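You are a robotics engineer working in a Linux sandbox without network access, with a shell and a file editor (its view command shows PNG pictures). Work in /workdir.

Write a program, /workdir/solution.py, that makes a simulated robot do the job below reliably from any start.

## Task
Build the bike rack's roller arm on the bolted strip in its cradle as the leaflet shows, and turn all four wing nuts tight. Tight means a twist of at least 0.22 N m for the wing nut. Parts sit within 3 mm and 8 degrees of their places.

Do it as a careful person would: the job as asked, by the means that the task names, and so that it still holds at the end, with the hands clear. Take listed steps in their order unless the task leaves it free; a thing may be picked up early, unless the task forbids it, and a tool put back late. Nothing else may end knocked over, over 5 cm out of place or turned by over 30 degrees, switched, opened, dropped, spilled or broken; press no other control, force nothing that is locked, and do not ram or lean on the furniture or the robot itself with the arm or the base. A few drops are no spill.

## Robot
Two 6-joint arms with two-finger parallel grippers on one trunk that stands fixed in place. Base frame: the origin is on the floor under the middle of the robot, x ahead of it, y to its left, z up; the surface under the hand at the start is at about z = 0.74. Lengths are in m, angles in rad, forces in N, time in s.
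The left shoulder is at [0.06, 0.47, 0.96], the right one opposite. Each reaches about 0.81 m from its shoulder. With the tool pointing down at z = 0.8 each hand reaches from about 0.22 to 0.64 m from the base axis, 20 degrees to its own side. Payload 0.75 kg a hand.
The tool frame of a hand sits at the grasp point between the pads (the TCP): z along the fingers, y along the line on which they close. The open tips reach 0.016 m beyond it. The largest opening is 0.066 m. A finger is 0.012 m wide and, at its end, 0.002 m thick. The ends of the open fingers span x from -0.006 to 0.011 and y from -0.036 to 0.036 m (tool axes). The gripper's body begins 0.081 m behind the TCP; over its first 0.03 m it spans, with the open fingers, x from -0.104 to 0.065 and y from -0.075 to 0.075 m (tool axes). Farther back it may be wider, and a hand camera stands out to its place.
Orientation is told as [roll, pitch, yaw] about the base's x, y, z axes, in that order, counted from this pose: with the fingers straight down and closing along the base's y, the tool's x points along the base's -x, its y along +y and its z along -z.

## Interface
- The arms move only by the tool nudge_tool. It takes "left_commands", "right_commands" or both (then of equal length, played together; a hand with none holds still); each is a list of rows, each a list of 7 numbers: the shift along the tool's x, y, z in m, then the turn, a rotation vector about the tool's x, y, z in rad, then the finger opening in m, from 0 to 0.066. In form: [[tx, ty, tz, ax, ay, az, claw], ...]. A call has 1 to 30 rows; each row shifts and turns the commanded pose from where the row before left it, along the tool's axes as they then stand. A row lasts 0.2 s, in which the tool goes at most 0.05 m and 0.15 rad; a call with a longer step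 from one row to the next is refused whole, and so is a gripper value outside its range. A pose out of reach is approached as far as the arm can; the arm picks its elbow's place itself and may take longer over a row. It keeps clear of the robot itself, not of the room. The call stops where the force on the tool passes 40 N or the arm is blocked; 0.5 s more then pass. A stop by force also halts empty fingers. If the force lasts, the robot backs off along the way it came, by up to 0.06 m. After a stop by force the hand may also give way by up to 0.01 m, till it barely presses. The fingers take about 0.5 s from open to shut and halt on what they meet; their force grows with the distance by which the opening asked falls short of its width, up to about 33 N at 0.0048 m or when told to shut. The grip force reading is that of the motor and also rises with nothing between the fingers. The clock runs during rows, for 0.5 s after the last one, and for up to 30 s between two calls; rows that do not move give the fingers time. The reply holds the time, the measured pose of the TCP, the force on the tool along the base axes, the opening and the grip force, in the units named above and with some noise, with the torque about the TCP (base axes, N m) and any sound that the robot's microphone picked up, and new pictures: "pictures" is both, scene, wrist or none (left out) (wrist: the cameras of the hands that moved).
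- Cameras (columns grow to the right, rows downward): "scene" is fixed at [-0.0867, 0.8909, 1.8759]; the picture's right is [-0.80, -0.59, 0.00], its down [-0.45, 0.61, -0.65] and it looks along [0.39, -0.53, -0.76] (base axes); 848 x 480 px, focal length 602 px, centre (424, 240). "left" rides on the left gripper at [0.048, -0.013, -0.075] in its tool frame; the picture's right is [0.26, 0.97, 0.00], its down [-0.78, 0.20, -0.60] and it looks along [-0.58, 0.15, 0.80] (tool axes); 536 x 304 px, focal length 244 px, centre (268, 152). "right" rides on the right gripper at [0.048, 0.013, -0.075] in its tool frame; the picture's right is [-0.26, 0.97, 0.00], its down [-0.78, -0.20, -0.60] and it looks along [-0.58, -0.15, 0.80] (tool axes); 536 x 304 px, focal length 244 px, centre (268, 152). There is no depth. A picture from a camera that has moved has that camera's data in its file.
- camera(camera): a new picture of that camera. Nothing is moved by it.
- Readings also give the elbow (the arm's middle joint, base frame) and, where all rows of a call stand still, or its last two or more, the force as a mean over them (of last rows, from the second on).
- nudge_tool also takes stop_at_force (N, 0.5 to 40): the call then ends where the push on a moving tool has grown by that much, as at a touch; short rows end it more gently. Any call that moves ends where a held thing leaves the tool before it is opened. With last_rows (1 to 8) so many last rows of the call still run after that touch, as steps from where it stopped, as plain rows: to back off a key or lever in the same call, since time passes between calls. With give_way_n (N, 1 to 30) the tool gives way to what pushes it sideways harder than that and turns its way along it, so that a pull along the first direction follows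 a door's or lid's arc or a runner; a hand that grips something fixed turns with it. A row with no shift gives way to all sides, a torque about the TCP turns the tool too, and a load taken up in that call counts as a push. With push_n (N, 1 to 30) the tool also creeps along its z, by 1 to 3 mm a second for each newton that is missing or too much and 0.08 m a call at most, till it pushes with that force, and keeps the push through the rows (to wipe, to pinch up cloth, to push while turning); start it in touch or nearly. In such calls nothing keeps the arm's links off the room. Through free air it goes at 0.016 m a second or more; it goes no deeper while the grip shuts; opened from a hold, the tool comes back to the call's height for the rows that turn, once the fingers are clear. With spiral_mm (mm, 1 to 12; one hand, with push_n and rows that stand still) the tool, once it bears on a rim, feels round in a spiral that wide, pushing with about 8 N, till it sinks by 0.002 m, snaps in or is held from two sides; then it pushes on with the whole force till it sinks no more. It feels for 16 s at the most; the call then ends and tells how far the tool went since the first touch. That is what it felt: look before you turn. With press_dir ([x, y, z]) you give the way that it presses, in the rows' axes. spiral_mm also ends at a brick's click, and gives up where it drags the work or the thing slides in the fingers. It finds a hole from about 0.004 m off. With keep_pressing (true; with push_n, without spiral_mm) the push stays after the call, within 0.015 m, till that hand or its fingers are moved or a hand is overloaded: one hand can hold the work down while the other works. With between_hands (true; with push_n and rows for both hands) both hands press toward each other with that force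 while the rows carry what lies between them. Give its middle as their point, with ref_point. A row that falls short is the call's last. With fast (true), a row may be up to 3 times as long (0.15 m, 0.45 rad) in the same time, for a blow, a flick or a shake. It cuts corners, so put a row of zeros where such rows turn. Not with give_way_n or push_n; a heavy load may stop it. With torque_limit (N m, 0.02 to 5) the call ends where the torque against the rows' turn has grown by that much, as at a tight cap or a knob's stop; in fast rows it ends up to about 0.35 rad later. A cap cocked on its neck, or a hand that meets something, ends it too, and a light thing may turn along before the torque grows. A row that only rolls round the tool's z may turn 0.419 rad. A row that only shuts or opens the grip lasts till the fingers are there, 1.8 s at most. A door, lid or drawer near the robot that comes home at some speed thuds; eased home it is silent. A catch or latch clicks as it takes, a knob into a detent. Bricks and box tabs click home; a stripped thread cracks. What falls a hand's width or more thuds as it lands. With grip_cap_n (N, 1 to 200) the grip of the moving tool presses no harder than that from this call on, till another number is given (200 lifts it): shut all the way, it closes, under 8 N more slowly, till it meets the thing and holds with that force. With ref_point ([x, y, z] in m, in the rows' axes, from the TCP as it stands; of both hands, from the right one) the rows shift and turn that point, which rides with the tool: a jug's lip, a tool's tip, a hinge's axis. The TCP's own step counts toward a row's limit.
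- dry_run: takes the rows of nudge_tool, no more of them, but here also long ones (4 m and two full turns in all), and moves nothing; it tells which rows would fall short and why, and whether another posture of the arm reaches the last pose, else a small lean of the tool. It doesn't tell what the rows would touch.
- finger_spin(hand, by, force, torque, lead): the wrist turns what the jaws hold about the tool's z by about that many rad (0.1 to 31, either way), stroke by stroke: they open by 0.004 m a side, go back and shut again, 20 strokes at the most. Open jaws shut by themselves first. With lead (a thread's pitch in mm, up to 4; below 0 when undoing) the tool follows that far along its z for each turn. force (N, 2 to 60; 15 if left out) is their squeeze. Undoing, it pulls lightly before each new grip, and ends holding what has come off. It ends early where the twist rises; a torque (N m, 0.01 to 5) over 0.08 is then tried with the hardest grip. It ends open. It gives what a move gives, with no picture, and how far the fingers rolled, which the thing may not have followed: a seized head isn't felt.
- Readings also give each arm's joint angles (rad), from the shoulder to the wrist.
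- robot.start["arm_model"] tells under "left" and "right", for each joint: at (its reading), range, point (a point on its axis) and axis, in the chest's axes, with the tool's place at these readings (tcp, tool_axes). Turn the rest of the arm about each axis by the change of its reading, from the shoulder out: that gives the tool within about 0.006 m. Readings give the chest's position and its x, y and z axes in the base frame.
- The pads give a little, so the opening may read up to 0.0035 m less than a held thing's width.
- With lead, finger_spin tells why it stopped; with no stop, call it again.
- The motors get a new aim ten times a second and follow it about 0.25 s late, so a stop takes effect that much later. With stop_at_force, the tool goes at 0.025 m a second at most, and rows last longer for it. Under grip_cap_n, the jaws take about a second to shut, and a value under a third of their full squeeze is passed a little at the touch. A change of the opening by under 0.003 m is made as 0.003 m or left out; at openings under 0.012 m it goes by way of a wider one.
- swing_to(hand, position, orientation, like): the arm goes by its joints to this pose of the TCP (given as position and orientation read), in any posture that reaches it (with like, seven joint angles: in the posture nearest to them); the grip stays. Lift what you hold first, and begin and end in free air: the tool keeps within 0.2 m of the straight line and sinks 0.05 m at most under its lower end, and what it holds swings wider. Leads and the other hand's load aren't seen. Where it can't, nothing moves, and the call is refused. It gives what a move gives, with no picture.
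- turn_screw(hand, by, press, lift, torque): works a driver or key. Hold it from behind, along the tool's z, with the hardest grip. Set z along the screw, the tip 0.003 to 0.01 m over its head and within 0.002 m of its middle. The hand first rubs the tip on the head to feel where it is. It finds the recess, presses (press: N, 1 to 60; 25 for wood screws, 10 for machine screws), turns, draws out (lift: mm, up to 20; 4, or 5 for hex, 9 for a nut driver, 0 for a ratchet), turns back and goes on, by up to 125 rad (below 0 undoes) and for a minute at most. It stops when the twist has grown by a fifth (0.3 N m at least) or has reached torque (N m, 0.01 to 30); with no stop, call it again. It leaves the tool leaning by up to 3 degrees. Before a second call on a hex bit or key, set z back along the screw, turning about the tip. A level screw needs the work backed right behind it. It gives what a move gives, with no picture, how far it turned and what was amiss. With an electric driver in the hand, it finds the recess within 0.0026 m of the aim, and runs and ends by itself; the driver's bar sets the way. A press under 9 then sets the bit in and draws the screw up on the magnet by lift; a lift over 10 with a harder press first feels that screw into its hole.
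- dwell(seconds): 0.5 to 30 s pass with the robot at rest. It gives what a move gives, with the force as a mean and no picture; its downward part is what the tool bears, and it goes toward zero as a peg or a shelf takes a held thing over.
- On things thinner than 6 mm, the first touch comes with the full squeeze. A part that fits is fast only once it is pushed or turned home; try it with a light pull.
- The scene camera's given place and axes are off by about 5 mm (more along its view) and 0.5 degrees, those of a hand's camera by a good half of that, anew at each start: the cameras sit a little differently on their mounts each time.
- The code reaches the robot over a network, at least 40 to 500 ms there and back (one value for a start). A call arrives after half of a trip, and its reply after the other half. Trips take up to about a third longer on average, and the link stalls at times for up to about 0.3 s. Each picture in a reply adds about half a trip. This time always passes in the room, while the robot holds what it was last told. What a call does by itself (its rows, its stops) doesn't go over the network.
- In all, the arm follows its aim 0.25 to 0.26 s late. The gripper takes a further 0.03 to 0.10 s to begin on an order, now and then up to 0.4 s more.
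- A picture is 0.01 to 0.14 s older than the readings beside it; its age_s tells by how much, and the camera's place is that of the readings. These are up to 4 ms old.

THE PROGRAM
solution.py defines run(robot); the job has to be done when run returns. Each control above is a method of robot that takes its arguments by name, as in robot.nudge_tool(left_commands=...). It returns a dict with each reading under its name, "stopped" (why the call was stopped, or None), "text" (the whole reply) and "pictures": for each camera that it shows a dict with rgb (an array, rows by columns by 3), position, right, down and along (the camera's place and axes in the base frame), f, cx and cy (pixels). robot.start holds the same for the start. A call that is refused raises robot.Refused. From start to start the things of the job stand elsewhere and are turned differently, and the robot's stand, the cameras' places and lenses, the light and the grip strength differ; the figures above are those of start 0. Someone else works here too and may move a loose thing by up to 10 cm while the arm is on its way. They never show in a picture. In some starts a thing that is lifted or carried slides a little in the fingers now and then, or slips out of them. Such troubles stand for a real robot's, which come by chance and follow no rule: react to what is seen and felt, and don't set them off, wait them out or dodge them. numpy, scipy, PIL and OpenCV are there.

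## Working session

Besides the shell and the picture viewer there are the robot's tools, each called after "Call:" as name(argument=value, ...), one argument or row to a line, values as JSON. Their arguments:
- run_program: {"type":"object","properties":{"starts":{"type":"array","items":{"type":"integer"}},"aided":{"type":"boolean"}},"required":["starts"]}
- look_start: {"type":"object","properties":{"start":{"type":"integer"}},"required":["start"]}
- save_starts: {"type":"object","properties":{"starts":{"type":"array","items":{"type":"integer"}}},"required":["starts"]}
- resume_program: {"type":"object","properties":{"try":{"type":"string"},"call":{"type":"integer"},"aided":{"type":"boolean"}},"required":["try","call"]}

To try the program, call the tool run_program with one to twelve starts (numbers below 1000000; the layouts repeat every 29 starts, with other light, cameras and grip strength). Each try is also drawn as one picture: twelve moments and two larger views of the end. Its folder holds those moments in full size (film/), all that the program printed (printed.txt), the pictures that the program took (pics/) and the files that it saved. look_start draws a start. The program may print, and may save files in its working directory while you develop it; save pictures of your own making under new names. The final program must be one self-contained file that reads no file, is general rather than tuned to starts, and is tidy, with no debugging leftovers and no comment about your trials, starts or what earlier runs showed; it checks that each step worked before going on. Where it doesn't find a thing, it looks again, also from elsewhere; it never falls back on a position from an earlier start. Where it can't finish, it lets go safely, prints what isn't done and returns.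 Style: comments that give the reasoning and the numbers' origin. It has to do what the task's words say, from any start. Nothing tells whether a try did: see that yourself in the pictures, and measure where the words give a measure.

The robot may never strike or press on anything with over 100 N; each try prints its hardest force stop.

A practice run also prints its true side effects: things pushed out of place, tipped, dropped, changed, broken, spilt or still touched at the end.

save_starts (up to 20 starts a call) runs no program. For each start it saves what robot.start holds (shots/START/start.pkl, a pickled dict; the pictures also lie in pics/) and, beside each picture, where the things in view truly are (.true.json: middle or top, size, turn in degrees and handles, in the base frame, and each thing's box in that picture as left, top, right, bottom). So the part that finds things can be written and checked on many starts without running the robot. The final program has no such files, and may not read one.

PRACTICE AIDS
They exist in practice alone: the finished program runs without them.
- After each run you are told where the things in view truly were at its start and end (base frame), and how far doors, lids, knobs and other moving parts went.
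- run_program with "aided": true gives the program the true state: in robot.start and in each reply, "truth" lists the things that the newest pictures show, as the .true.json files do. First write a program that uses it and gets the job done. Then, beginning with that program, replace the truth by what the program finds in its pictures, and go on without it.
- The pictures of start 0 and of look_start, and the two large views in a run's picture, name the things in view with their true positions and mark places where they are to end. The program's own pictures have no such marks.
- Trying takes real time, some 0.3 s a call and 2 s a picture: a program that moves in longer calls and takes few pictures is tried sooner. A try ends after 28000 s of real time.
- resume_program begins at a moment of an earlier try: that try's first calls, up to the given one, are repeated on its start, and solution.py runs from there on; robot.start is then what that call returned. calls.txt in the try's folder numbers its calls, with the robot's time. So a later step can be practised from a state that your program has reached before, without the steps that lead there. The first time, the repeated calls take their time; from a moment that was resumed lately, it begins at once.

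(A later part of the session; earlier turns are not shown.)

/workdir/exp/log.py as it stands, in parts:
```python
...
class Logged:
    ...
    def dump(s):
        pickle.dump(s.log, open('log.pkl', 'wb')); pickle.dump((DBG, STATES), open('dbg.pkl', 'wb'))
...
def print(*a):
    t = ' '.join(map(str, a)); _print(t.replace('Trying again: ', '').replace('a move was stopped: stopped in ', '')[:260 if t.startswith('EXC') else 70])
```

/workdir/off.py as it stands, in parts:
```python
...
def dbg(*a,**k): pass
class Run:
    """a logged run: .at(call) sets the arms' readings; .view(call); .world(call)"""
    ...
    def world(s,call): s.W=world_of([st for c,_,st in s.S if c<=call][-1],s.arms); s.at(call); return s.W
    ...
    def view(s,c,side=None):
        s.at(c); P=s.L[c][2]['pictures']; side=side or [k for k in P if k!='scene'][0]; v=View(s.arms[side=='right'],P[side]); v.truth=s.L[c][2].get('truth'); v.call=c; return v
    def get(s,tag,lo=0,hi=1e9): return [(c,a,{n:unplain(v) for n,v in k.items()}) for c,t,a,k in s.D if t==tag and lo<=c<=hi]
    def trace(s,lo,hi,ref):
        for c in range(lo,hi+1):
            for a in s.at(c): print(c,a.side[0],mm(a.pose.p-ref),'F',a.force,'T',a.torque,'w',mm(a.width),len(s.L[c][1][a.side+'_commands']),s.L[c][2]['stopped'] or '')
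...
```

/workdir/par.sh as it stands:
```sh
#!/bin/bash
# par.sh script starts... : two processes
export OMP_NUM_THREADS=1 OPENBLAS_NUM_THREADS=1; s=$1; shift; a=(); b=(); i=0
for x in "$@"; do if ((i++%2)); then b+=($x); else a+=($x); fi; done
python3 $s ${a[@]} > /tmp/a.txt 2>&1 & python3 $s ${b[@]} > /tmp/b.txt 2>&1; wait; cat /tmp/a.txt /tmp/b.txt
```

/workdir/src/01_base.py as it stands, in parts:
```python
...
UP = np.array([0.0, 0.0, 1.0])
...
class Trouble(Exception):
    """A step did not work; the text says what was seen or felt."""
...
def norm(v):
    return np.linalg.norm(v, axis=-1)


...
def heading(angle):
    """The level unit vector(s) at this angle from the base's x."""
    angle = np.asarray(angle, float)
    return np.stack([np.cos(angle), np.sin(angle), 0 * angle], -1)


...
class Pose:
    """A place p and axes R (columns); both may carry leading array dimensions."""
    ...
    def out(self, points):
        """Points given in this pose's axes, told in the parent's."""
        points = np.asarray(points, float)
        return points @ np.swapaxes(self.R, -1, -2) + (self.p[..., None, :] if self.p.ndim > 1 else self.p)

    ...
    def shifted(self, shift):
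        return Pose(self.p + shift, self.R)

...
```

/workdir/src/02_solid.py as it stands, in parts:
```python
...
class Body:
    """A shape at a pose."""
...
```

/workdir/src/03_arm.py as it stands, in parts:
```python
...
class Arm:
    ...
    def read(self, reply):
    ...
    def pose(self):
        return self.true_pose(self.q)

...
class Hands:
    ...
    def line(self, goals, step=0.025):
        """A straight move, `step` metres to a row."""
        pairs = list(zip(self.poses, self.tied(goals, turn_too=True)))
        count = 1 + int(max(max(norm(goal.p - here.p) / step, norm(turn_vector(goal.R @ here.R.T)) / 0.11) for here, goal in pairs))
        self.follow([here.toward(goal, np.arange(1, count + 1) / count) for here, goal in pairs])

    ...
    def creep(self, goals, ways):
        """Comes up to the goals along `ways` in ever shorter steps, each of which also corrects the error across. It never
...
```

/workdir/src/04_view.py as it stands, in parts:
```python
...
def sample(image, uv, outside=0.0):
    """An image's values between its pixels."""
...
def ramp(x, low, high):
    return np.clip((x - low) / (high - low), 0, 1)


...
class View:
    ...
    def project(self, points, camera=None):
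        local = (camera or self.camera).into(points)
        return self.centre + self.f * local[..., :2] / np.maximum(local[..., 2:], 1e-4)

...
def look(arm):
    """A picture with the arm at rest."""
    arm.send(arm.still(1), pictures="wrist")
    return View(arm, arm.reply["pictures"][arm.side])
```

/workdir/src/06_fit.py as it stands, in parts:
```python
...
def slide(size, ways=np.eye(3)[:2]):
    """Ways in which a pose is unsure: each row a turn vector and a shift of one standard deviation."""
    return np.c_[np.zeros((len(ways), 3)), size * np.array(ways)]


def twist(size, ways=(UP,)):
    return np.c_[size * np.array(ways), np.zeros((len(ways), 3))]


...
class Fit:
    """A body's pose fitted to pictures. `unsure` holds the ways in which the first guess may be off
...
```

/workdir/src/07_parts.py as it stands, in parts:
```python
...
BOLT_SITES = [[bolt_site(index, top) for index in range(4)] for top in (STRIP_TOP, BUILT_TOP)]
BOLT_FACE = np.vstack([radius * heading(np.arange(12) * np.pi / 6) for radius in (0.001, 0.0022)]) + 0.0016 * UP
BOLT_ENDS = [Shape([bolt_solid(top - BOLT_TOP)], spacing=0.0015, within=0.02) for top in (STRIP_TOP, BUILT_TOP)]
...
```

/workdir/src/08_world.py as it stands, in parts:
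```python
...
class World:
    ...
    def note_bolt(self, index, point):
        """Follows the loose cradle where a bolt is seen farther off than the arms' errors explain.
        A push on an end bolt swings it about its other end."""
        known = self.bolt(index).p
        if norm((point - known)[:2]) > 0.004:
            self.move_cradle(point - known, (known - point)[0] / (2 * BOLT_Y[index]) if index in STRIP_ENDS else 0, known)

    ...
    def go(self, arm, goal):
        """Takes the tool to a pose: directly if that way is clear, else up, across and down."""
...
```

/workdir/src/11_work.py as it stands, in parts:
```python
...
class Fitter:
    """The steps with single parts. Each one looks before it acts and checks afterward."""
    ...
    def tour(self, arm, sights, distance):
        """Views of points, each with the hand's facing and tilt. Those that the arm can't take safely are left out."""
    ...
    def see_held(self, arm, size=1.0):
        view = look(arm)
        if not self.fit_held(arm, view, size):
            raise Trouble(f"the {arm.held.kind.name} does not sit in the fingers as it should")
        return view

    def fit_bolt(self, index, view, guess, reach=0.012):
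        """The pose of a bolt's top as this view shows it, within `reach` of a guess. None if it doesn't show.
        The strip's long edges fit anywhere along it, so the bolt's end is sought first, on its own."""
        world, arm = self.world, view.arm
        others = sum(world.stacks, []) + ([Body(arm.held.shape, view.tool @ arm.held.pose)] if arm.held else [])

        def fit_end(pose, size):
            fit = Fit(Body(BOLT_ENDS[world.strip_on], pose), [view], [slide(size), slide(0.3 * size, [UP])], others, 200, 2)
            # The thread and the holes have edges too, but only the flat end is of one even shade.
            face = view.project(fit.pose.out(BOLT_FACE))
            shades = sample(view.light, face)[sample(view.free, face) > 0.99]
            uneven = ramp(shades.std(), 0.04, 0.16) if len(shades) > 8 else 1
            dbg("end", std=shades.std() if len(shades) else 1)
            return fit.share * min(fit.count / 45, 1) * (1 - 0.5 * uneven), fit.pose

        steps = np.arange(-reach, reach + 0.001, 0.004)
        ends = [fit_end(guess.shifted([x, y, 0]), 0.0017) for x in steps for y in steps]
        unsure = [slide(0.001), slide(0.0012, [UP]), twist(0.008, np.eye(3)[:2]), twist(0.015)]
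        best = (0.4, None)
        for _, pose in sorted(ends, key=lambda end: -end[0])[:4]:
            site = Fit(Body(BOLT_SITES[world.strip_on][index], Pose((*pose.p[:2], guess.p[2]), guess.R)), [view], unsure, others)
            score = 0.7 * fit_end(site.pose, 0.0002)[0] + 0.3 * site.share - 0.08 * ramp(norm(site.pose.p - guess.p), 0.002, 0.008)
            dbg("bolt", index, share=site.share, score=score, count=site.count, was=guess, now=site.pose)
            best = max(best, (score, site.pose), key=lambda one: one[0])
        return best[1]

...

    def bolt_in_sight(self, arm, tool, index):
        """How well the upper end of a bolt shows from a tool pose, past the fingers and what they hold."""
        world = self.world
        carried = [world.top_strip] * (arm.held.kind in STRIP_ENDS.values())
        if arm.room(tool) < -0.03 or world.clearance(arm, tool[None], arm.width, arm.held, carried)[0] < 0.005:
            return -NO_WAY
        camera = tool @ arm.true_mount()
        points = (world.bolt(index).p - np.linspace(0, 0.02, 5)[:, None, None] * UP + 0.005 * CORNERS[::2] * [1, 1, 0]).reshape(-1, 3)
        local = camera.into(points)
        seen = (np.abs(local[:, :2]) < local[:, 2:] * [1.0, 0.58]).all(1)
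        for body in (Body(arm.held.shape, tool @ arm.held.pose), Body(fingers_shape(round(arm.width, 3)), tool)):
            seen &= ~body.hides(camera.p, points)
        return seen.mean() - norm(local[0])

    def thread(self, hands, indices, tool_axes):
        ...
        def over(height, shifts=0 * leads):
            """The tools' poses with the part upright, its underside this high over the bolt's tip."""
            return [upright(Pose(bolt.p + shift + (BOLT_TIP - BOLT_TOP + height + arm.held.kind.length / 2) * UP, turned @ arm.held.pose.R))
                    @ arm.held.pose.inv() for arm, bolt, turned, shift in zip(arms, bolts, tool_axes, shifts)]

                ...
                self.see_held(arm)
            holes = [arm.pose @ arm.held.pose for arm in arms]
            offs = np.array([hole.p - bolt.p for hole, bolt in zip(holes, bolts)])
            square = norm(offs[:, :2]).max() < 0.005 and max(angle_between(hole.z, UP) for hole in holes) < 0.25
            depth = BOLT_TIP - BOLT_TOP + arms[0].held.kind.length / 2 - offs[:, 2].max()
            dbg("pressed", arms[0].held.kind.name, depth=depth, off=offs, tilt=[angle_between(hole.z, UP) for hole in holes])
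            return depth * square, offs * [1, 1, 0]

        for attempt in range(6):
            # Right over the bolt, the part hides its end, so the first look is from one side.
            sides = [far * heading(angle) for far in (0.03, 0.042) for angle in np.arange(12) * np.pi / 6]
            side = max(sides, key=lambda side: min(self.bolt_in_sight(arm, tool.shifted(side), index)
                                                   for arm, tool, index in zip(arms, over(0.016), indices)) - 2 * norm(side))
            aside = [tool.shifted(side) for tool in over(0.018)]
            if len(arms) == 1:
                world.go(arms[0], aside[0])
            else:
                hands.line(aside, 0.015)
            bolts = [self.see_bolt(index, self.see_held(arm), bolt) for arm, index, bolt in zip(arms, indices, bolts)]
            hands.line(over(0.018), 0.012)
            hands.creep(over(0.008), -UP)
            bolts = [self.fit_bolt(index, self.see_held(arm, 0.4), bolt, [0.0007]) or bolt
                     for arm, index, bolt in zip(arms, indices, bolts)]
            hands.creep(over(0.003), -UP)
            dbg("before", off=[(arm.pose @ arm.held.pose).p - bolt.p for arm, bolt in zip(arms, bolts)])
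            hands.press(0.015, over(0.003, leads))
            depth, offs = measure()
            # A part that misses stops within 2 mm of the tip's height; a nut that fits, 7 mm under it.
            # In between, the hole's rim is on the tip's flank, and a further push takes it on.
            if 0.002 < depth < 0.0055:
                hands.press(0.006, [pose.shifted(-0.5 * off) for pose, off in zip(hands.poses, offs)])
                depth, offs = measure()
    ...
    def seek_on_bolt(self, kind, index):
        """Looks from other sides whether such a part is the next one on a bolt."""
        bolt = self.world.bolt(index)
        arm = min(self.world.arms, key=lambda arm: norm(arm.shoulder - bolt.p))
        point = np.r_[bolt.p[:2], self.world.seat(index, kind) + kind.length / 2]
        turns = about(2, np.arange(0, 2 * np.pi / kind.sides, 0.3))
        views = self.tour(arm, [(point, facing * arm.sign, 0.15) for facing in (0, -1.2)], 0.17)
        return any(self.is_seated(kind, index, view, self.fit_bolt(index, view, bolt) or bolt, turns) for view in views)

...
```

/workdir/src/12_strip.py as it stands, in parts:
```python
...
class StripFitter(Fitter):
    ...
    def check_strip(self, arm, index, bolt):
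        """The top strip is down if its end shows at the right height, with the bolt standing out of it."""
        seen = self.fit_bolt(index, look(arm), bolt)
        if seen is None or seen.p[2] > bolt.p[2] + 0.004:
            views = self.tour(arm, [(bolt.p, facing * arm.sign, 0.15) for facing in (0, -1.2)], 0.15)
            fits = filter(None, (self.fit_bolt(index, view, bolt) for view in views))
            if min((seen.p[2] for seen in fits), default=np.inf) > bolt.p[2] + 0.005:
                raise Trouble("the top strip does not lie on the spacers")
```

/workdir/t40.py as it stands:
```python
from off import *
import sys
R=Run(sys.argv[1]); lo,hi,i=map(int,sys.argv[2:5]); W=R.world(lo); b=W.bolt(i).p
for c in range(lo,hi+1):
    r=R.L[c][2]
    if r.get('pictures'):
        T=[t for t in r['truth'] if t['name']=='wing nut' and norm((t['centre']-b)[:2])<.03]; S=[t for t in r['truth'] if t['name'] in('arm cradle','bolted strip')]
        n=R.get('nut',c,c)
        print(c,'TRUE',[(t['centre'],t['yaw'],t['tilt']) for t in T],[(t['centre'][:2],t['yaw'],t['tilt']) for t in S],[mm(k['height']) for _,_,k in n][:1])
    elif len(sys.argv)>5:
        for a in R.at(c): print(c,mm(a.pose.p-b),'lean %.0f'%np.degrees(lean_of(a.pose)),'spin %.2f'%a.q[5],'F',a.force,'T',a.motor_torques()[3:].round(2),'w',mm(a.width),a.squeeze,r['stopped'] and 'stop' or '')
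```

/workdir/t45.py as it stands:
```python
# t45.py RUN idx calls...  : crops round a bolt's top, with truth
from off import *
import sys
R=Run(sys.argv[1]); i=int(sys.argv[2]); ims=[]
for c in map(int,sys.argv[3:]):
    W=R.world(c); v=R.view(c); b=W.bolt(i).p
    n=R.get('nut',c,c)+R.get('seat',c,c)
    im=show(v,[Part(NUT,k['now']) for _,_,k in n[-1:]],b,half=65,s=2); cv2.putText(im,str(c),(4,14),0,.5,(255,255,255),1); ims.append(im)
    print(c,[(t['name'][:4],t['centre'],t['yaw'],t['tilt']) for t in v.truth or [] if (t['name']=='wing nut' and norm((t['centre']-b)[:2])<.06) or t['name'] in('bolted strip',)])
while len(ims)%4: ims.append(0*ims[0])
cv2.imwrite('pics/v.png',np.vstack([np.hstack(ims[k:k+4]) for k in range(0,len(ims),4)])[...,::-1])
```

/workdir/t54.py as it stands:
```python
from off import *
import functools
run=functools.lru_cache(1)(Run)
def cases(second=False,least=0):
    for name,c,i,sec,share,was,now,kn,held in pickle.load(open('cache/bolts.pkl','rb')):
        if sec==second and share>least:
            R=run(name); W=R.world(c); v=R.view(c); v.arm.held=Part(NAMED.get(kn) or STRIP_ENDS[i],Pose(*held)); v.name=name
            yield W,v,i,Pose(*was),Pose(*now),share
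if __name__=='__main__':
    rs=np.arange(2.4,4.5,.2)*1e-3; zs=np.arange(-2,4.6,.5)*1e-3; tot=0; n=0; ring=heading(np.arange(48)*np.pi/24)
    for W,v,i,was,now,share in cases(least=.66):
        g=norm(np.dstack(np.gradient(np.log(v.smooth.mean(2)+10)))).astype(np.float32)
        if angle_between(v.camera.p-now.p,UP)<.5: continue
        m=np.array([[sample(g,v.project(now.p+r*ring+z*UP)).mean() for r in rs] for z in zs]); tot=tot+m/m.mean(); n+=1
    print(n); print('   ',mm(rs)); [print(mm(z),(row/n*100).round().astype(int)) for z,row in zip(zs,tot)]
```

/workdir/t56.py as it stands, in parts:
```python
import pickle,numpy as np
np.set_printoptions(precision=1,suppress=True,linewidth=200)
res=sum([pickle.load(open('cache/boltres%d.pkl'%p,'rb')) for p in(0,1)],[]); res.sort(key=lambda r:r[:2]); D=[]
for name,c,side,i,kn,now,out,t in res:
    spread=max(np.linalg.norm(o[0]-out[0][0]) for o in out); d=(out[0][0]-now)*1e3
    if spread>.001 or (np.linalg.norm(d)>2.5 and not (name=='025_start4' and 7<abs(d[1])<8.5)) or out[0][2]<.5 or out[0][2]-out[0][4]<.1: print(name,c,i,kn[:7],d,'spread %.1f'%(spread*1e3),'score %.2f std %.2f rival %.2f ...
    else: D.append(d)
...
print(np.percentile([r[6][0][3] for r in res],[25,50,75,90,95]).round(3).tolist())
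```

View /workdir/pics/v.png

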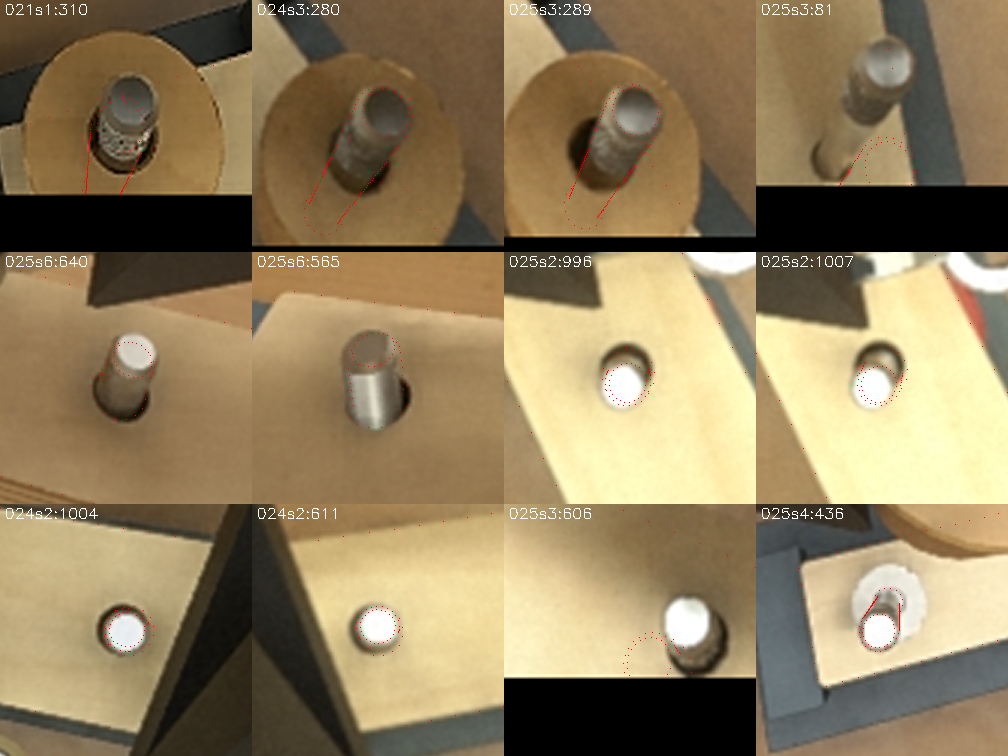

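```bash
cd /workdir; python3 - <<'E'
p='src/11_work.py'; s=open(p).read()
a=s.index("    def fit_bolt("); b=s.index("    def bolt_in_sight(")
s=s[:a]+'''    def hiding(self, view):
        """What may stand between the camera and a bolt."""
        held = view.arm.held
        return sum(self.world.stacks, []) + ([Body(held.shape, view.tool @ held.pose)] if held else [])

    def fit_site(self, index, view, guess, size):
        """Fits a bolt and the strip round it to a view, close to a guess."""
        unsure = [slide(size), slide(size, [UP]), twist(6 * size, np.eye(3)[:2]), twist(10 * size)]
        return Fit(Body(BOLT_SITES[self.world.strip_on][index], guess), [view], unsure, self.hiding(view))

    def fit_bolt(self, index, view):
        """How surely (up to 1) a view shows a bolt within 12 mm of where it is thought to be, and the pose of its top.
        The strip's long edges fit anywhere along it, so the bolt's end is sought first, on its own."""
        guess = self.world.bolt(index)

        def fit_end(pose, size):
            fit = Fit(Body(BOLT_ENDS[self.world.strip_on], pose), [view], [slide(size), slide(0.3 * size, [UP])], self.hiding(view), 200, 2)
            # The thread and the holes have edges too, but the flat end is of a more even shade.
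            uneven = ramp(sample(view.light, view.project(fit.pose.out(BOLT_FACE))).std(), 0.04, 0.3)
            return fit.share * min(fit.count / 45, 1) * (1 - 0.35 * uneven), fit.pose

        steps = np.linspace(-0.012, 0.012, 7)
        ends = sorted((fit_end(guess.shifted([x, y, 0]), 0.0017) for x in steps for y in steps), key=lambda end: -end[0])
        sites = [self.fit_site(index, view, Pose((*pose.p[:2], guess.p[2]), guess.R), 0.0012) for pose in [guess] + [end[1] for end in ends[:4]]]
        scores = np.array([0.7 * fit_end(site.pose, 0.0002)[0] + 0.3 * site.share for site in sites])
        # The arm's errors explain 2 mm; a place farther off needs better proof.
        best = np.argmax(scores - 0.15 * ramp(norm([site.pose.p - guess.p for site in sites]), 0.002, 0.005))
        dbg("bolt", index, score=scores[best], share=sites[best].share, count=sites[best].count, was=guess, now=sites[best].pose)
        return scores[best], sites[best].pose

    def see_bolt(self, index, view):
        score, bolt = self.fit_bolt(index, view)
        if score > 0.55:
            self.world.note_bolt(index, bolt.p)
        return bolt if score > (0.3 if norm(bolt.p - self.world.bolt(index).p) < 0.004 else 0.45) else None

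'''+s[b:]
open(p,'w').write(s)
E
cat > t55.py <<'E'
from t54 import *
import sys,off
rng=np.random.default_rng(0); res=[]; par=int(sys.argv[1])
for n,(W,v,i,was,now,share) in enumerate(cases()):
    if n%2!=par: continue
    F=Fitter(W); out=[]
    for k in range(3):
        t0=time.time(); g=was if k==0 else was.shifted(np.r_[rng.uniform(-.003*k,.003*k,2),0]); W.bolt=lambda i:g
        sc,p=F.fit_bolt(i,v); out.append((p.p,p.R,sc,0,0))
    res.append((v.name,v.call,v.arm.side,i,v.arm.held.kind.name,now.p,out,time.time()-t0))
pickle.dump(res,open('cache/boltres%d.pkl'%par,'wb'))
E
sed -i "s/or out\[0\]\[2\]<.5 /or out[0][2]<.45 /" t56.py; ./par.sh t55.py 0 1; python3 t56.py | sed 's/std.*//'
```

```text
020_start1 406 0 washer [-5.2 -1.9 -0.4] spread 0.1 score 0.80 
020_start1 422 0 washer [-3.1 -0.8 -0.6] spread 0.0 score 0.75 
020_start1 534 2 short s [-0.2  0.4 -0.9] spread 5.7 score 0.23 
021_start1 179 2 short s [-0.6 -0.9  1.3] spread 1.4 score 0.58 
021_start1 310 0 washer [ 0.4 -0.2  0.1] spread 3.6 score 0.65 
021_start1 440 3 top str [-0.1 -0.   0. ] spread 4.3 score 0.30 
021_start17 468 0 top str [ 0.4 -0.1 -0.1] spread 11.1 score 0.28 
021_start17 469 3 top str [ 0.1  0.2 -0.3] spread 1.4 score 0.92 
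021_start5 320 3 washer [ 0.1 -0.8 -0.6] spread 2.5 score 0.51 
024_start2 611 3 wing nu [-7.  -0.4 -0.8] spread 0.1 score 0.58 
024_start2 1004 1 wing nu [ 0.1  1.6 -0.1] spread 1.6 score 0.66 
024_start4 338 2 short s [ 0.1 -0.3  0.2] spread 1.5 score 0.51 
025_start2 454 0 wing nu [ 0.3 -1.1  0.3] spread 2.6 score 0.54 
025_start2 996 2 wing nu [0. 0. 0.] spread 0.3 score 0.44 
025_start3 158 2 short s [0.3 0.1 1.1] spread 1.0 score 0.78 
025_start3 579 0 wing nu [-0.3 14.3  0.2] spread 0.1 score 0.62 
025_start3 593 0 wing nu [-0.2 15.6  0.5] spread 0.1 score 0.62 
025_start3 606 0 wing nu [-0.  -0.1 -0. ] spread 15.5 score 0.16 
025_start3 618 0 wing nu [-0.2 13.3 -0.4] spread 0.5 score 0.59 
025_start4 105 0 washer [-0.3 -1.5  0.8] spread 5.0 score 0.68 
025_start4 312 2 short s [0.9 8.1 2.7] spread 4.0 score 0.79 
025_start4 323 2 short s [ 6.4  2.8 -0.4] spread 0.2 score 0.61 
025_start4 426 3 roller [-1.  -3.7  1.5] spread 1.3 score 0.68 
025_start4 436 3 roller [-0.7 -0.2  2.7] spread 2.4 score 0.68 
025_start4 488 2 pulley [-0.2  0.1 -0.3] spread 1.3 score 0.61 
025_start4 591 2 short s [0.3 6.2 0.1] spread 7.6 score 0.52 
025_start4 591 2 short s [0.1 0.4 0.3] spread 7.6 score 0.52 
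025_start4 678 3 top str [ 1.7 -6.4 -0.4] spread 0.1 score 0.50 
025_start6 295 2 pulley [-0.  -0.2 -0.1] spread 1.8 score 0.52 
025_start6 565 0 wing nu [-0.1 -0.   0.1] spread 1.0 score 0.47 
025_start6 1111 1 wing nu [-0.   0.6  1. ] spread 1.3 score 0.53 
199 168 [0.1 0.4 0.1] [0.5 2.7 0.4] 0.4934482514558725 [0.16, 0.51, 0.62, 0.69, 0.75]
[0.0, 0.0, 0.0, 0.0, 0.0]
```

```bash
cd /workdir; python3 - <<'E'
p='src/11_work.py'; s=open(p).read()
s=s.replace('''        for attempt in range(6):
            # Right over the bolt, the part hides its end, so the first look is from one side.
            sides = [far * heading(angle) for far in (0.03, 0.042) for angle in np.arange(12) * np.pi / 6]
            side = max(sides, key=lambda side: min(self.bolt_in_sight(arm, tool.shifted(side), index)
                                                   for arm, tool, index in zip(arms, over(0.016), indices)) - 2 * norm(side))
            aside = [tool.shifted(side) for tool in over(0.018)]
            if len(arms) == 1:
                world.go(arms[0], aside[0])
            else:
                hands.line(aside, 0.015)
            bolts = [self.see_bolt(index, self.see_held(arm), bolt) for arm, index, bolt in zip(arms, indices, bolts)]
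            hands.line(over(0.018), 0.012)
            hands.creep(over(0.008), -UP)
            bolts = [self.fit_bolt(index, self.see_held(arm, 0.4), bolt, [0.0007]) or bolt
                     for arm, index, bolt in zip(arms, indices, bolts)]
''','''        sides = np.array([far * heading(angle) for far in (0.03, 0.042) for angle in np.arange(12) * np.pi / 6])
        used, unseen = 2 * norm(sides), 0
        for attempt in range(7):
            # Right over the bolt, the part hides its end, so the first look is from one side; each time from another.
            side = sides[np.argmax([min(self.bolt_in_sight(arm, tool.shifted(side), index)
                                        for arm, tool, index in zip(arms, over(0.016), indices)) for side in sides] - used)]
            used += 0.25 * (norm(sides - side) < 0.02)
            aside = [tool.shifted(side) for tool in over(0.018)]
            if len(arms) == 1:
                world.go(arms[0], aside[0])
            else:
                hands.line(aside, 0.015)
            seen = [self.see_bolt(index, self.see_held(arm)) for arm, index in zip(arms, indices)]
            if not all(seen):
                unseen += 1
                self.cradle_lost = unseen > 2
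                if self.cradle_lost:
                    raise Trouble("a bolt is not to be seen where it was")
                continue
            bolts = seen
            hands.line(over(0.018), 0.012)
            hands.creep(over(0.008), -UP)
            fits = [self.fit_site(index, self.see_held(arm, 0.4), bolt, 0.0006) for arm, index, bolt in zip(arms, indices, bolts)]
            dbg("second", share=[fit.share for fit in fits], off=[fit.pose.p - bolt.p for fit, bolt in zip(fits, bolts)])
            bolts = [fit.pose if fit.share > 0.5 else bolt for fit, bolt in zip(fits, bolts)]
''')
s=s.replace("self.fit_bolt(index, view, bolt) or bolt, turns)","self.see_bolt(index, view) or bolt, turns)")
open(p,'w').write(s)
p='src/12_strip.py'; s=open(p).read()
a=s.index("        seen = self.fit_bolt(index, look(arm), bolt)")
s=s[:a]+'''        def is_down(view):
            fit = self.fit_site(index, view, bolt, 0.002)
            dbg("strip down", share=fit.share, was=bolt, now=fit.pose)
            return fit.share > 0.35 and fit.pose.p[2] < bolt.p[2] + 0.0045

        if not is_down(look(arm)) and not any(map(is_down, self.tour(arm, [(bolt.p, facing * arm.sign, 0.15) for facing in (0, -1.2)], 0.15))):
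            raise Trouble("the top strip does not lie on the spacers")
'''
open(p,'w').write(s)
E
python3 d.py 025_start6 move,trouble,pressed,seat,closed,"at grasp",recognise 100 1500 | grep -v "^[0-9]* at grasp off=\[[^]]*\] tool=xx" | cut -c1-135 | awk '$1<260 || $1>540'
```

```text
101 recognise washer scores=0.85 shares=0.85 now=[-0.0 -1.1 0.0][-1 1 0]
106 at grasp off=[-0.2 -1.8 0.7] tool=[0.381 -0.453 0.771]t180
107 closed width=[22.6] expected=[24.0]
119 pressed washer depth=[11.8] off=[-0.4 -0.6 -6.3] tilt=0.01
128 seat washer share=0.56 count=24 now=[-0.3 -0.1 -0.4][-0 0 -0]
128 move short spacer 2 right cost=0.09 at=[0.514 -0.462 0.763]t0 stop=None tool=[0.512 -0.464 0.765]t180
133 recognise short spacer scores=0.78 shares=0.78 now=[-0.8 -1.2 1.1][-1 -0 1]
140 at grasp off=[1.6 3.3 -4.2] tool=[0.511 -0.465 0.765]t180
141 trouble the fingers met something on their way to a short spacer
142 move short spacer 2 right cost=1.09 at=[0.513 -0.463 0.763]t0 stop=None tool=[0.514 -0.460 0.765]t180
148 recognise short spacer scores=0.78 shares=0.78 now=[0.7 0.7 1.1][-0 -0 0]
156 at grasp off=[-0.6 -3.1 -5.5] tool=[0.515 -0.459 0.765]t180
157 trouble the fingers met something on their way to a short spacer
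158 move short spacer 2 left cost=1.54 at=[0.494 0.311 0.763]t0 stop=[0.355 -0.019 0.754]t0 tool=[0.496 0.310 0.771]t172
162 recognise short spacer scores=0.64 shares=0.64 now=[-0.5 1.2 0.1][1 -0 -1]
167 at grasp off=[1.5 1.5 0.4] tool=[0.496 0.312 0.771]t172
168 closed width=[33.9] expected=[35.3]
182 recognise short spacer scores=0.51 shares=0.51 now=[-0.2 0.4 -0.5][2 3 -2]
182 move short spacer 2 right cost=0.09 at=[0.357 -0.020 0.754]t0 stop=None tool=[0.355 -0.018 0.756]t180
186 recognise short spacer scores=0.63 shares=0.63 now=[0.3 -1.1 -0.4][0 0 4]
193 at grasp off=[0.2 -0.7 0.5] tool=[0.355 -0.019 0.756]t180
194 closed width=[33.9] expected=[35.3]
207 pressed short spacer depth=[12.2] off=[0.2 -0.3 4.8] tilt=0.00
216 seat short spacer share=0.54 count=62 now=[-0.0 -1.4 0.1][0 0 0]
216 move roller 0 left cost=0.00 at=[0.549 0.334 0.778]t0 stop=None tool=[0.549 0.337 0.796]t180
220 recognise roller scores=0.82 shares=0.82 now=[-0.2 1.2 1.3][-0 -0 -3]
225 at grasp off=[0.1 -0.1 0.6] tool=[0.549 0.338 0.796]t180
226 closed width=[33.1] expected=[35.0]
239 pressed roller depth=[12.5] off=[-0.2 0.4 20.5] tilt=0.01
249 seat roller share=0.67 count=102 now=[1.0 0.8 0.6][0 0 0]
249 move roller 3 right cost=0.00 at=[0.530 -0.401 0.778]t0 stop=None tool=[0.531 -0.398 0.796]t180
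253 recognise roller scores=0.69 shares=0.69 now=[0.3 -0.4 0.8][-1 0 -2]
257 at grasp off=[1.3 1.7 -1.5] tool=[0.531 -0.399 0.796]t180
258 closed width=[33.1] expected=[35.0]
548 move wing nut 0 left cost=0.94 at=[0.414 0.202 0.751]t0 stop=None tool=[0.411 0.201 0.765]t157
553 recognise wing nut scores=0.45 0.42 shares=0.65 0.65 now=[0.6 1.6 0.2][1 -1 0] [-0.2 1.0 1.5][1 -1 0]
558 at grasp off=[2.8 -1.7 -1.2] tool=[0.411 0.203 0.765]t157
559 closed width=[37.4] expected=[39.0]
573 pressed wing nut depth=[5.5] off=[0.7 -0.3 8.5] tilt=0.01
575 trouble a move was stopped: stopped in row 1 (left hand): the held thing left the tool; the commanded pose is now the measured one
588 recognise wing nut scores=0.09 0.14 shares=0.29 0.24 now=[-3.5 7.5 0.1][1 -1 0] [8.0 11.2 -3.8][39 -100 123]
596 move wing nut 0 right cost=1.72 at=[0.345 -0.458 0.757]t90 stop=[0.359 0.080 0.753]t14 tool=[0.354 -0.459 0.765]t157
600 recognise wing nut scores=0.33 0.35 shares=0.33 0.40 now=[0.5 -4.6 -0.0][1 -1 -0] [0.1 -4.6 1.0][2 3 -1]
600 move wing nut 0 right cost=1.82 at=[0.345 -0.463 0.757]t90 stop=[0.359 0.080 0.753]t14 tool=[0.356 -0.464 0.764]t157
603 recognise wing nut scores=0.42 0.38 shares=0.42 0.41 now=[0.7 -0.1 -0.1][2 -1 1] [0.6 0.5 0.3][-27 1 2]
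608 at grasp off=[-0.3 0.0 -0.1] tool=[0.357 -0.464 0.764]t157
609 closed width=[36.7] expected=[39.0]
623 recognise wing nut scores=0.42 0.37 shares=0.62 0.60 now=[0.1 -3.3 -0.4][1 1 6] [0.3 -1.5 -1.2][1 0 5]
623 move wing nut 0 left cost=0.12 at=[0.361 0.076 0.751]t0 stop=None tool=[0.361 0.077 0.765]t172
628 recognise wing nut scores=0.45 0.40 shares=0.65 0.63 now=[-1.5 3.1 0.0][0 0 -1] [-1.2 2.6 -1.2][0 1 -1]
633 at grasp off=[-0.4 0.6 0.1] tool=[0.360 0.080 0.765]t172
634 closed width=[37.8] expected=[39.0]
648 pressed wing nut depth=[5.4] off=[0.4 -0.8 8.6] tilt=0.02
650 pressed wing nut depth=[5.2] off=[1.4 -0.9 8.8] tilt=0.02
654 seat wing nut share=0.52 count=140 now=[0.8 0.0 2.3][0 0 0]
656 trouble a move was stopped: stopped in row 6 (left hand): the held thing left the tool; the commanded pose is now the measured one
661 seat wing nut share=0.63 count=137 now=[0.1 -0.2 0.9][0 0 0]
788 move wing nut 3 left cost=1.87 at=[0.368 0.363 0.757]t90 stop=[0.306 -0.119 0.753]t14 tool=[0.360 0.378 0.763]t142
794 recognise wing nut scores=0.64 0.59 shares=0.64 0.62 now=[2.9 1.1 -0.3][-4 1 4] [2.9 1.2 0.1][-3 -2 5]
800 at grasp off=[1.5 -0.9 -0.6] tool=[0.362 0.379 0.764]t142
801 closed width=[37.4] expected=[39.0]
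815 recognise wing nut scores=0.46 0.40 shares=0.64 0.63 now=[0.3 1.4 -0.4][-1 1 9] [0.5 0.1 -1.4][-1 -0 -170]
815 move wing nut 3 right cost=0.00 at=[0.306 -0.116 0.751]t0 stop=None tool=[0.307 -0.119 0.765]t180
819 recognise wing nut scores=0.47 0.42 shares=0.58 0.57 now=[-0.3 -1.8 -0.1][0 -1 1] [-0.3 -2.4 -2.0][0 0 -180]
824 at grasp off=[-0.8 -1.2 0.6] tool=[0.307 -0.121 0.765]t180
825 closed width=[37.8] expected=[39.0]
838 pressed wing nut depth=[1.7] off=[3.2 2.0 12.3] tilt=0.12
848 pressed wing nut depth=[4.9] off=[2.1 -0.8 9.1] tilt=0.20
850 pressed wing nut depth=[6.7] off=[2.0 -0.8 7.3] tilt=0.06
854 seat wing nut share=0.46 count=139 now=[-0.8 -0.9 0.9][0 0 0]
1000 move wing nut 1 right cost=3.95 at=[0.425 -0.496 0.747]t90 stop=[0.355 -0.170 0.747]t100 tool=[0.426 -0.507 0.759]t166
1005 recognise wing nut scores=0.53 0.50 shares=0.53 0.53 now=[2.2 -1.9 -0.0][1 -1 1] [2.0 -2.0 1.5][3 1 1]
1011 at grasp off=[-0.2 1.3 -3.0] tool=[0.428 -0.509 0.759]t166
1012 closed width=[9.7] expected=[16.0]
1026 recognise wing nut scores=0.57 0.78 shares=0.57 0.82 now=[5.1 -0.7 0.2][-2 8 -7] [5.3 -1.2 -0.4][-9 27 -7]
1026 move wing nut 1 right cost=4.68 at=[0.360 -0.171 0.748]t90 stop=[0.306 -0.119 0.749]t100 tool=[0.361 -0.163 0.759]t170
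1029 recognise wing nut scores=0.73 0.72 shares=0.78 0.79 now=[-0.1 -0.0 -0.2][-1 -0 -0] [-0.3 0.0 -0.8][-1 -2 -0]
1036 at grasp off=[1.1 0.5 -3.3] tool=[0.361 -0.163 0.759]t170
1037 closed width=[9.4] expected=[16.0]
1049 recognise wing nut scores=0.75 0.78 shares=0.76 0.83 now=[1.1 0.2 -0.4][-4 1 -1] [0.3 0.3 -2.8][-7 -2 -0]
1049 move wing nut 1 right cost=6.15 at=[0.307 -0.119 0.748]t90 stop=[0.305 -0.219 0.748]t90 tool=[0.312 -0.113 0.758]t180
1052 recognise wing nut scores=0.51 0.48 shares=0.51 0.51 now=[1.0 -0.0 -0.3][-1 1 1] [0.9 0.0 -0.0][-1 1 1]
1057 at grasp off=[-0.6 0.3 -0.1] tool=[0.313 -0.113 0.758]t179
1058 closed width=[9.7] expected=[16.0]
1070 recognise wing nut scores=0.17 0.34 shares=0.29 0.55 now=[-0.4 -4.8 0.0][2 -1 8] [-0.4 -4.7 -3.2][29 -11 4]
1070 move wing nut 1 right cost=7.12 at=[0.304 -0.222 0.746]t118 stop=[0.355 -0.170 0.753]t26 tool=[0.305 -0.233 0.757]t137
1073 recognise wing nut scores=0.62 0.59 shares=0.62 0.62 now=[0.3 0.8 0.1][0 -0 -1] [0.3 0.6 0.2][0 -0 -1]
1079 at grasp off=[-1.8 -1.1 -0.8] tool=[0.306 -0.232 0.757]t137
1080 closed width=[37.8] expected=[39.0]
1094 recognise wing nut scores=0.58 0.55 shares=0.70 0.69 now=[1.0 -2.3 -0.0][1 -0 -0] [0.9 -2.0 -0.6][0 1 0]
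1094 move wing nut 1 right cost=0.08 at=[0.358 -0.176 0.751]t0 stop=None tool=[0.358 -0.169 0.764]t165
1099 recognise wing nut scores=0.70 0.59 shares=0.70 0.69 now=[-1.7 1.2 -0.0][0 0 0] [-1.6 1.3 -3.0][1 1 0]
1104 at grasp off=[0.5 -0.2 -0.2] tool=[0.356 -0.167 0.764]t165
1105 closed width=[37.8] expected=[39.0]
1117 pressed wing nut depth=[7.2] off=[1.3 0.3 6.8] tilt=0.02
1121 seat wing nut share=0.52 count=129 now=[0.2 -0.0 -1.6][-0 -0 0]
1231 trouble the wing nut is not to be seen on its bolt
1235 trouble the wing nut is not to be seen on its bolt
1426 move wing nut 2 right cost=0.40 at=[0.218 -0.528 0.751]t0 stop=None tool=[0.224 -0.530 0.760]t150
1429 recognise wing nut scores=0.04 0.13 shares=0.04 0.16 now=[4.9 -1.9 -0.0][-0 -1 -0] [11.9 12.8 -4.3][-76 -117 -1]
```

```bash
cd /workdir; python3 t40.py 025_start6 570 590 0 v | cut -c1-175; python3 t40.py 025_start6 646 664 0 v | cut -c1-175; python3 - <<'E'
from off import *
R=Run('025_start6')
for c in (577,579,581,583,584,len(R.L)-3):
    T=R.L[c][2].get('truth'); 
    if T: print(c,[(t['centre'],t['tilt']) for t in T if t['name']=='wing nut'])
k=R.get('at grasp',140,140)[0][2]['tool']
R.world(133); R.trace(133,141,k.p)
k=R.get('at grasp',156,156)[0][2]['tool']; R.trace(148,157,k.p)
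E
python3 t45.py 025_start6 0 568 573 648 650 654 658 661 663 | cut -c1-150
```

```text
570 TRUE [([0.473, 0.223, 0.9], 91.0, 1)] [([0.471, -0.019], -90.0, 0)] []
571 [-1.3  1.  30.2] lean 22 spin -0.62 F [ 1.2 -0.4  3.8] T [-0.01  0.28 -0.03] w 37.4 33.6 
572 [-0.3  0.7 20.6] lean 22 spin -0.64 F [-1.   1.8  9.6] T [-0.09  0.3  -0.03] w 37.1 31.6 
573 TRUE [([0.474, 0.222, 0.888], 95.0, 1)] [([0.472, -0.02], -90.0, 1)] []
574 [ 2.3  0.7 20.7] lean 23 spin -0.65 F [-1.6  2.  15.5] T [-0.09  0.23 -0.01] w 37.1 31.4 
575 TRUE [([0.474, 0.219, 0.888], 97.0, 0)] [([0.472, -0.023], -90.0, 0)] []
576 [-4.3  3.  24.5] lean 22 spin -0.63 F [ 0.2  0.2 -5.7] T [-0.07 -0.23 -0.07] w 10.9 32.5 
577 [-4.2  3.4 58.5] lean 22 spin -0.60 F [ 0.5 -1.4 -6. ] T [ 0.01 -0.24  0.03] w 10.9 32.8 
578 [-154.   -90.3   61.6] lean 1 spin -2.53 F [-4.6  6.5 -2.4] T [ 0.08 -0.28  0.04] w 10.9 33.0 
579 [-154.6  -92.   -81.7] lean 0 spin -2.54 F [ 1.1 -1.7  2.7] T [0.06 0.21 0.04] w 10.9 33.0 
580 TRUE [] [([0.472, -0.022], -90.0, 0), ([0.472, -0.022], -90.0, 0)] []
581 [-155.5  -90.9  -97.5] lean 0 spin -2.53 F [ 1.8 -2.4  2.2] T [ 0.01  0.29 -0.01] w 10.9 32.6 
582 [-157.3  -91.  -104.6] lean 0 spin -2.52 F [ 0.8 -1.7  3.2] T [0.06 0.27 0.03] w 10.9 33.3 
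583 [-157.5  -88.7 -109.9] lean 1 spin -2.52 F [-4.1  4.4  3. ] T [-0.05  0.13 -0.03] w 10.9 32.5 
584 [-156.6  -89.8 -115.2] lean 1 spin -2.52 F [-4.   4.8  3.1] T [-0.05  0.28 -0.03] w 10.9 33.2 
585 [-156.6  -89.9 -115.2] lean 1 spin -2.52 F [-1.7  0.6 -0.6] T [ 0.06 -0.16  0.03] w 25.0 0.0 
586 [-156.5  -89.8  -71.1] lean 1 spin -2.52 F [-0.7  0.4 -5.3] T [-0.04 -0.27 -0.02] w 25.0 0.0 
587 [-155.9  -89.7  -70.1] lean 1 spin -2.53 F [ 1.5 -1.3 -5.6] T [-0.09 -0.25 -0.05] w 65.5 0.0 
588 TRUE [] [([0.472, -0.022], -90.0, 0), ([0.472, -0.022], -90.0, 0)] []
589 [-252.5 -103.3   38.1] lean 0 spin -1.20 F [ 4.6 -8.  -1.2] T [-0.02 -0.11 -0.01] w 65.5 0.1 
590 TRUE [] [([0.472, -0.022], -90.0, 0), ([0.472, -0.022], -90.0, 0)] []
646 [ 4.8  0.1 28.3] lean 9 spin 2.62 F [-3.   0.8  2.1] T [ 0.05 -0.25  0.01] w 37.8 32.6 
647 [ 5.  -1.7 21.8] lean 8 spin 2.62 F [ 4.3 -1.3 16.5] T [ 0.01  0.41 -0.02] w 37.8 33.2 
648 TRUE [([0.474, 0.22, 0.887], 90.0, 0)] [([0.472, -0.022], -90.0, 0)] []
649 [ 6.2 -1.7 21.2] lean 8 spin 2.62 F [ 3.8 -1.9 18.8] T [ 0.03  0.39 -0.03] w 37.8 33.1 
650 TRUE [([0.474, 0.22, 0.888], 90.0, 1)] [([0.472, -0.022], -90.0, 1)] []
651 [ 5.7 -1.9 21.3] lean 8 spin 2.62 F [-4.1  3.6 -0.4] T [ 0.02 -0.16  0.02] w 50.7 0.2 
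652 [ 3.3 -0.5 21.4] lean 9 spin 2.62 F [-2.7  1.4 -2.2] T [-0.06 -0.3   0.02] w 50.7 0.1 
653 [ 3.1 -0.4 21.5] lean 9 spin 2.62 F [ 5.3 -2.8  0.1] T [-0.06  0.27 -0.01] w 65.9 0.0 
654 TRUE [([0.473, 0.22, 0.887], 90.0, 0)] [([0.472, -0.022], -90.0, 0)] []
655 [ 3.1 -1.4 21.8] lean 8 spin 2.62 F [ 3.8 -2.2 -0.2] T [-0.1   0.12 -0.02] w 37.8 32.9 
656 [ 4.1 -0.6 28.5] lean 6 spin 1.94 F [ 0.7 -0.4 -0.7] T [-0.01 -0.07 -0.01] w 26.9 0.1 stop
657 [ 3.1  0.  45.7] lean 7 spin 1.94 F [ 0.5  0.2 -5.4] T [-0.08 -0.27 -0.  ] w 26.9 0.1 
658 [-9.5 -2.2 94. ] lean 9 spin -0.64 F [ 9.8 -6.8  1.7] T [-0.04  0.27 -0.01] w 65.9 0.0 
659 TRUE [([0.473, 0.219, 0.887], 80.0, 0)] [([0.472, -0.022], -90.0, 0)] []
660 [-3.8 10.7 91.5] lean 8 spin 0.70 F [-7.7  4.2 -2.6] T [ 0.04 -0.14 -0.04] w 65.9 0.0 
661 TRUE [([0.473, 0.219, 0.887], 80.0, 0)] [([0.472, -0.022], -90.0, 0)] []
662 [-3.6 10.4 91.7] lean 8 spin 0.70 F [-6.6  3.1 -1.3] T [0.05 0.01 0.02] w 26.9 0.1 
663 [ 3.4 -3.2 45.8] lean 0 spin 0.46 F [-9.1  5.9 -1.5] T [-0.11 -0.27  0.02] w 26.9 0.0 
664 TRUE [([0.473, 0.219, 0.887], 80.0, 0)] [([0.472, -0.022], -90.0, 0)] [np.float64(5.9)]
577 [([0.471, 0.219, 0.944], 69), ([0.374, 0.364, 0.757], 90), ([0.351, -0.462, 0.756], 90)]
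579 [([0.32, 0.136, 0.801], 68), ([0.374, 0.364, 0.757], 90), ([0.351, -0.462, 0.756], 90)]
581 [([0.319, 0.137, 0.785], 68), ([0.374, 0.364, 0.757], 90), ([0.351, -0.462, 0.756], 90)]
583 [([0.317, 0.139, 0.773], 68), ([0.374, 0.364, 0.757], 90), ([0.351, -0.462, 0.756], 90)]
584 [([0.318, 0.138, 0.768], 68), ([0.374, 0.364, 0.757], 90), ([0.351, -0.462, 0.756], 90)]
1512 [([0.312, 0.139, 0.753], 45), ([0.469, -0.265, 0.88], 0), ([0.473, 0.217, 0.88], 0)]
133 r [ 1.7 -0.5 46.2] F [1.  0.6 2.9] T [-0.03  0.13 -0.03] w 65.9 1 
134 r [ 1.6 -0.3 46. ] F [-0.9 -0.2  2.5] T [-0.07  0.07  0.02] w 48.0 1 
135 r [ 0.3 -0.  18.8] F [1.8 1.  2.9] T [-0.08  0.2   0.03] w 48.0 4 
136 r [-0.2  0.   7.2] F [ 1.7 -0.3  2.7] T [-0.06  0.19  0.03] w 48.0 2 
137 r [0.3 1.  2.9] F [1.6 0.1 3. ] T [-0.07  0.23  0.04] w 48.0 1 
138 r [-0.4  0.5  1.6] F [-8.6  0.7  9. ] T [-0.16 -0.13  0.01] w 47.6 1 
139 r [ 1.9 -0.   1.6] F [-9.6  0.6  7.8] T [-0.02 -0.25 -0.11] w 47.6 1 
140 r [ 3.3 -1.7  4.2] F [ 5.2  0.8 -4.2] T [ 0.06  0.22 -0.06] w 48.0 1 
141 r [ 0.7  0.6 44.7] F [ 0.5 -0.3 -5.3] T [-0.02 -0.17  0.08] w 48.0 2 
148 r [ 2.3 -0.  48.6] F [ 0.9 -0.8  2.1] T [ 0.02  0.22 -0.04] w 65.9 1 
149 r [ 2.2  0.2 48.3] F [-0.1 -0.1  2.9] T [-0.06  0.07  0.03] w 48.0 1 
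150 r [ 0.3 -0.2 19.1] F [ 2.  -0.5  3.1] T [-0.08  0.25  0.05] w 48.0 4 
151 r [0.6 0.6 7.4] F [1.9 0.4 3.4] T [-0.08  0.19  0.05] w 48.0 2 
152 r [-1.8 -0.5  2. ] F [-6.8 -0.8  3. ] T [-0.12  0.2   0.04] w 48.0 1 
153 r [ 0.5 -0.4  1.6] F [-8.4  0.4  4.6] T [-0.03  0.07 -0.07] w 47.6 1 
154 r [ 1.1 -0.3  1.5] F [-4.9 -0.8  6.9] T [-0.01  0.11 -0.07] w 47.6 1 
155 r [ 1.3 -0.3  1.4] F [-4.5 -1.3  9.4] T [-0.04  0.09 -0.08] w 47.6 1 
156 r [3.1 0.1 5.5] F [ 7.2  0.3 -4.9] T [-0.07  0.09  0.05] w 48.0 1 
157 r [-1.4  0.2 44.5] F [ 1.9  0.9 -5.6] T [-0.05 -0.21  0.05] w 48.0 2 Traceback (most recent call last):
  File "/workdir/t45.py", line 6, in <module>
    W=R.world(c); v=R.view(c); b=W.bolt(i).p
                    ~~~~~~^^^
  File "/workdir/off.py", line 83, in view
    s.at(c); P=s.L[c][2]['pictures']; side=side or [k for k in P if k!='scene'][0]; v=View(s.arms[side=='right'],P[side]); v.truth=s.L[c][2].get('truth'); v.call=c; return v
                                                   ~~~~~~~~~~~~~~~~~~~~~~~~~~~~^^^
IndexError: list index out of range
```

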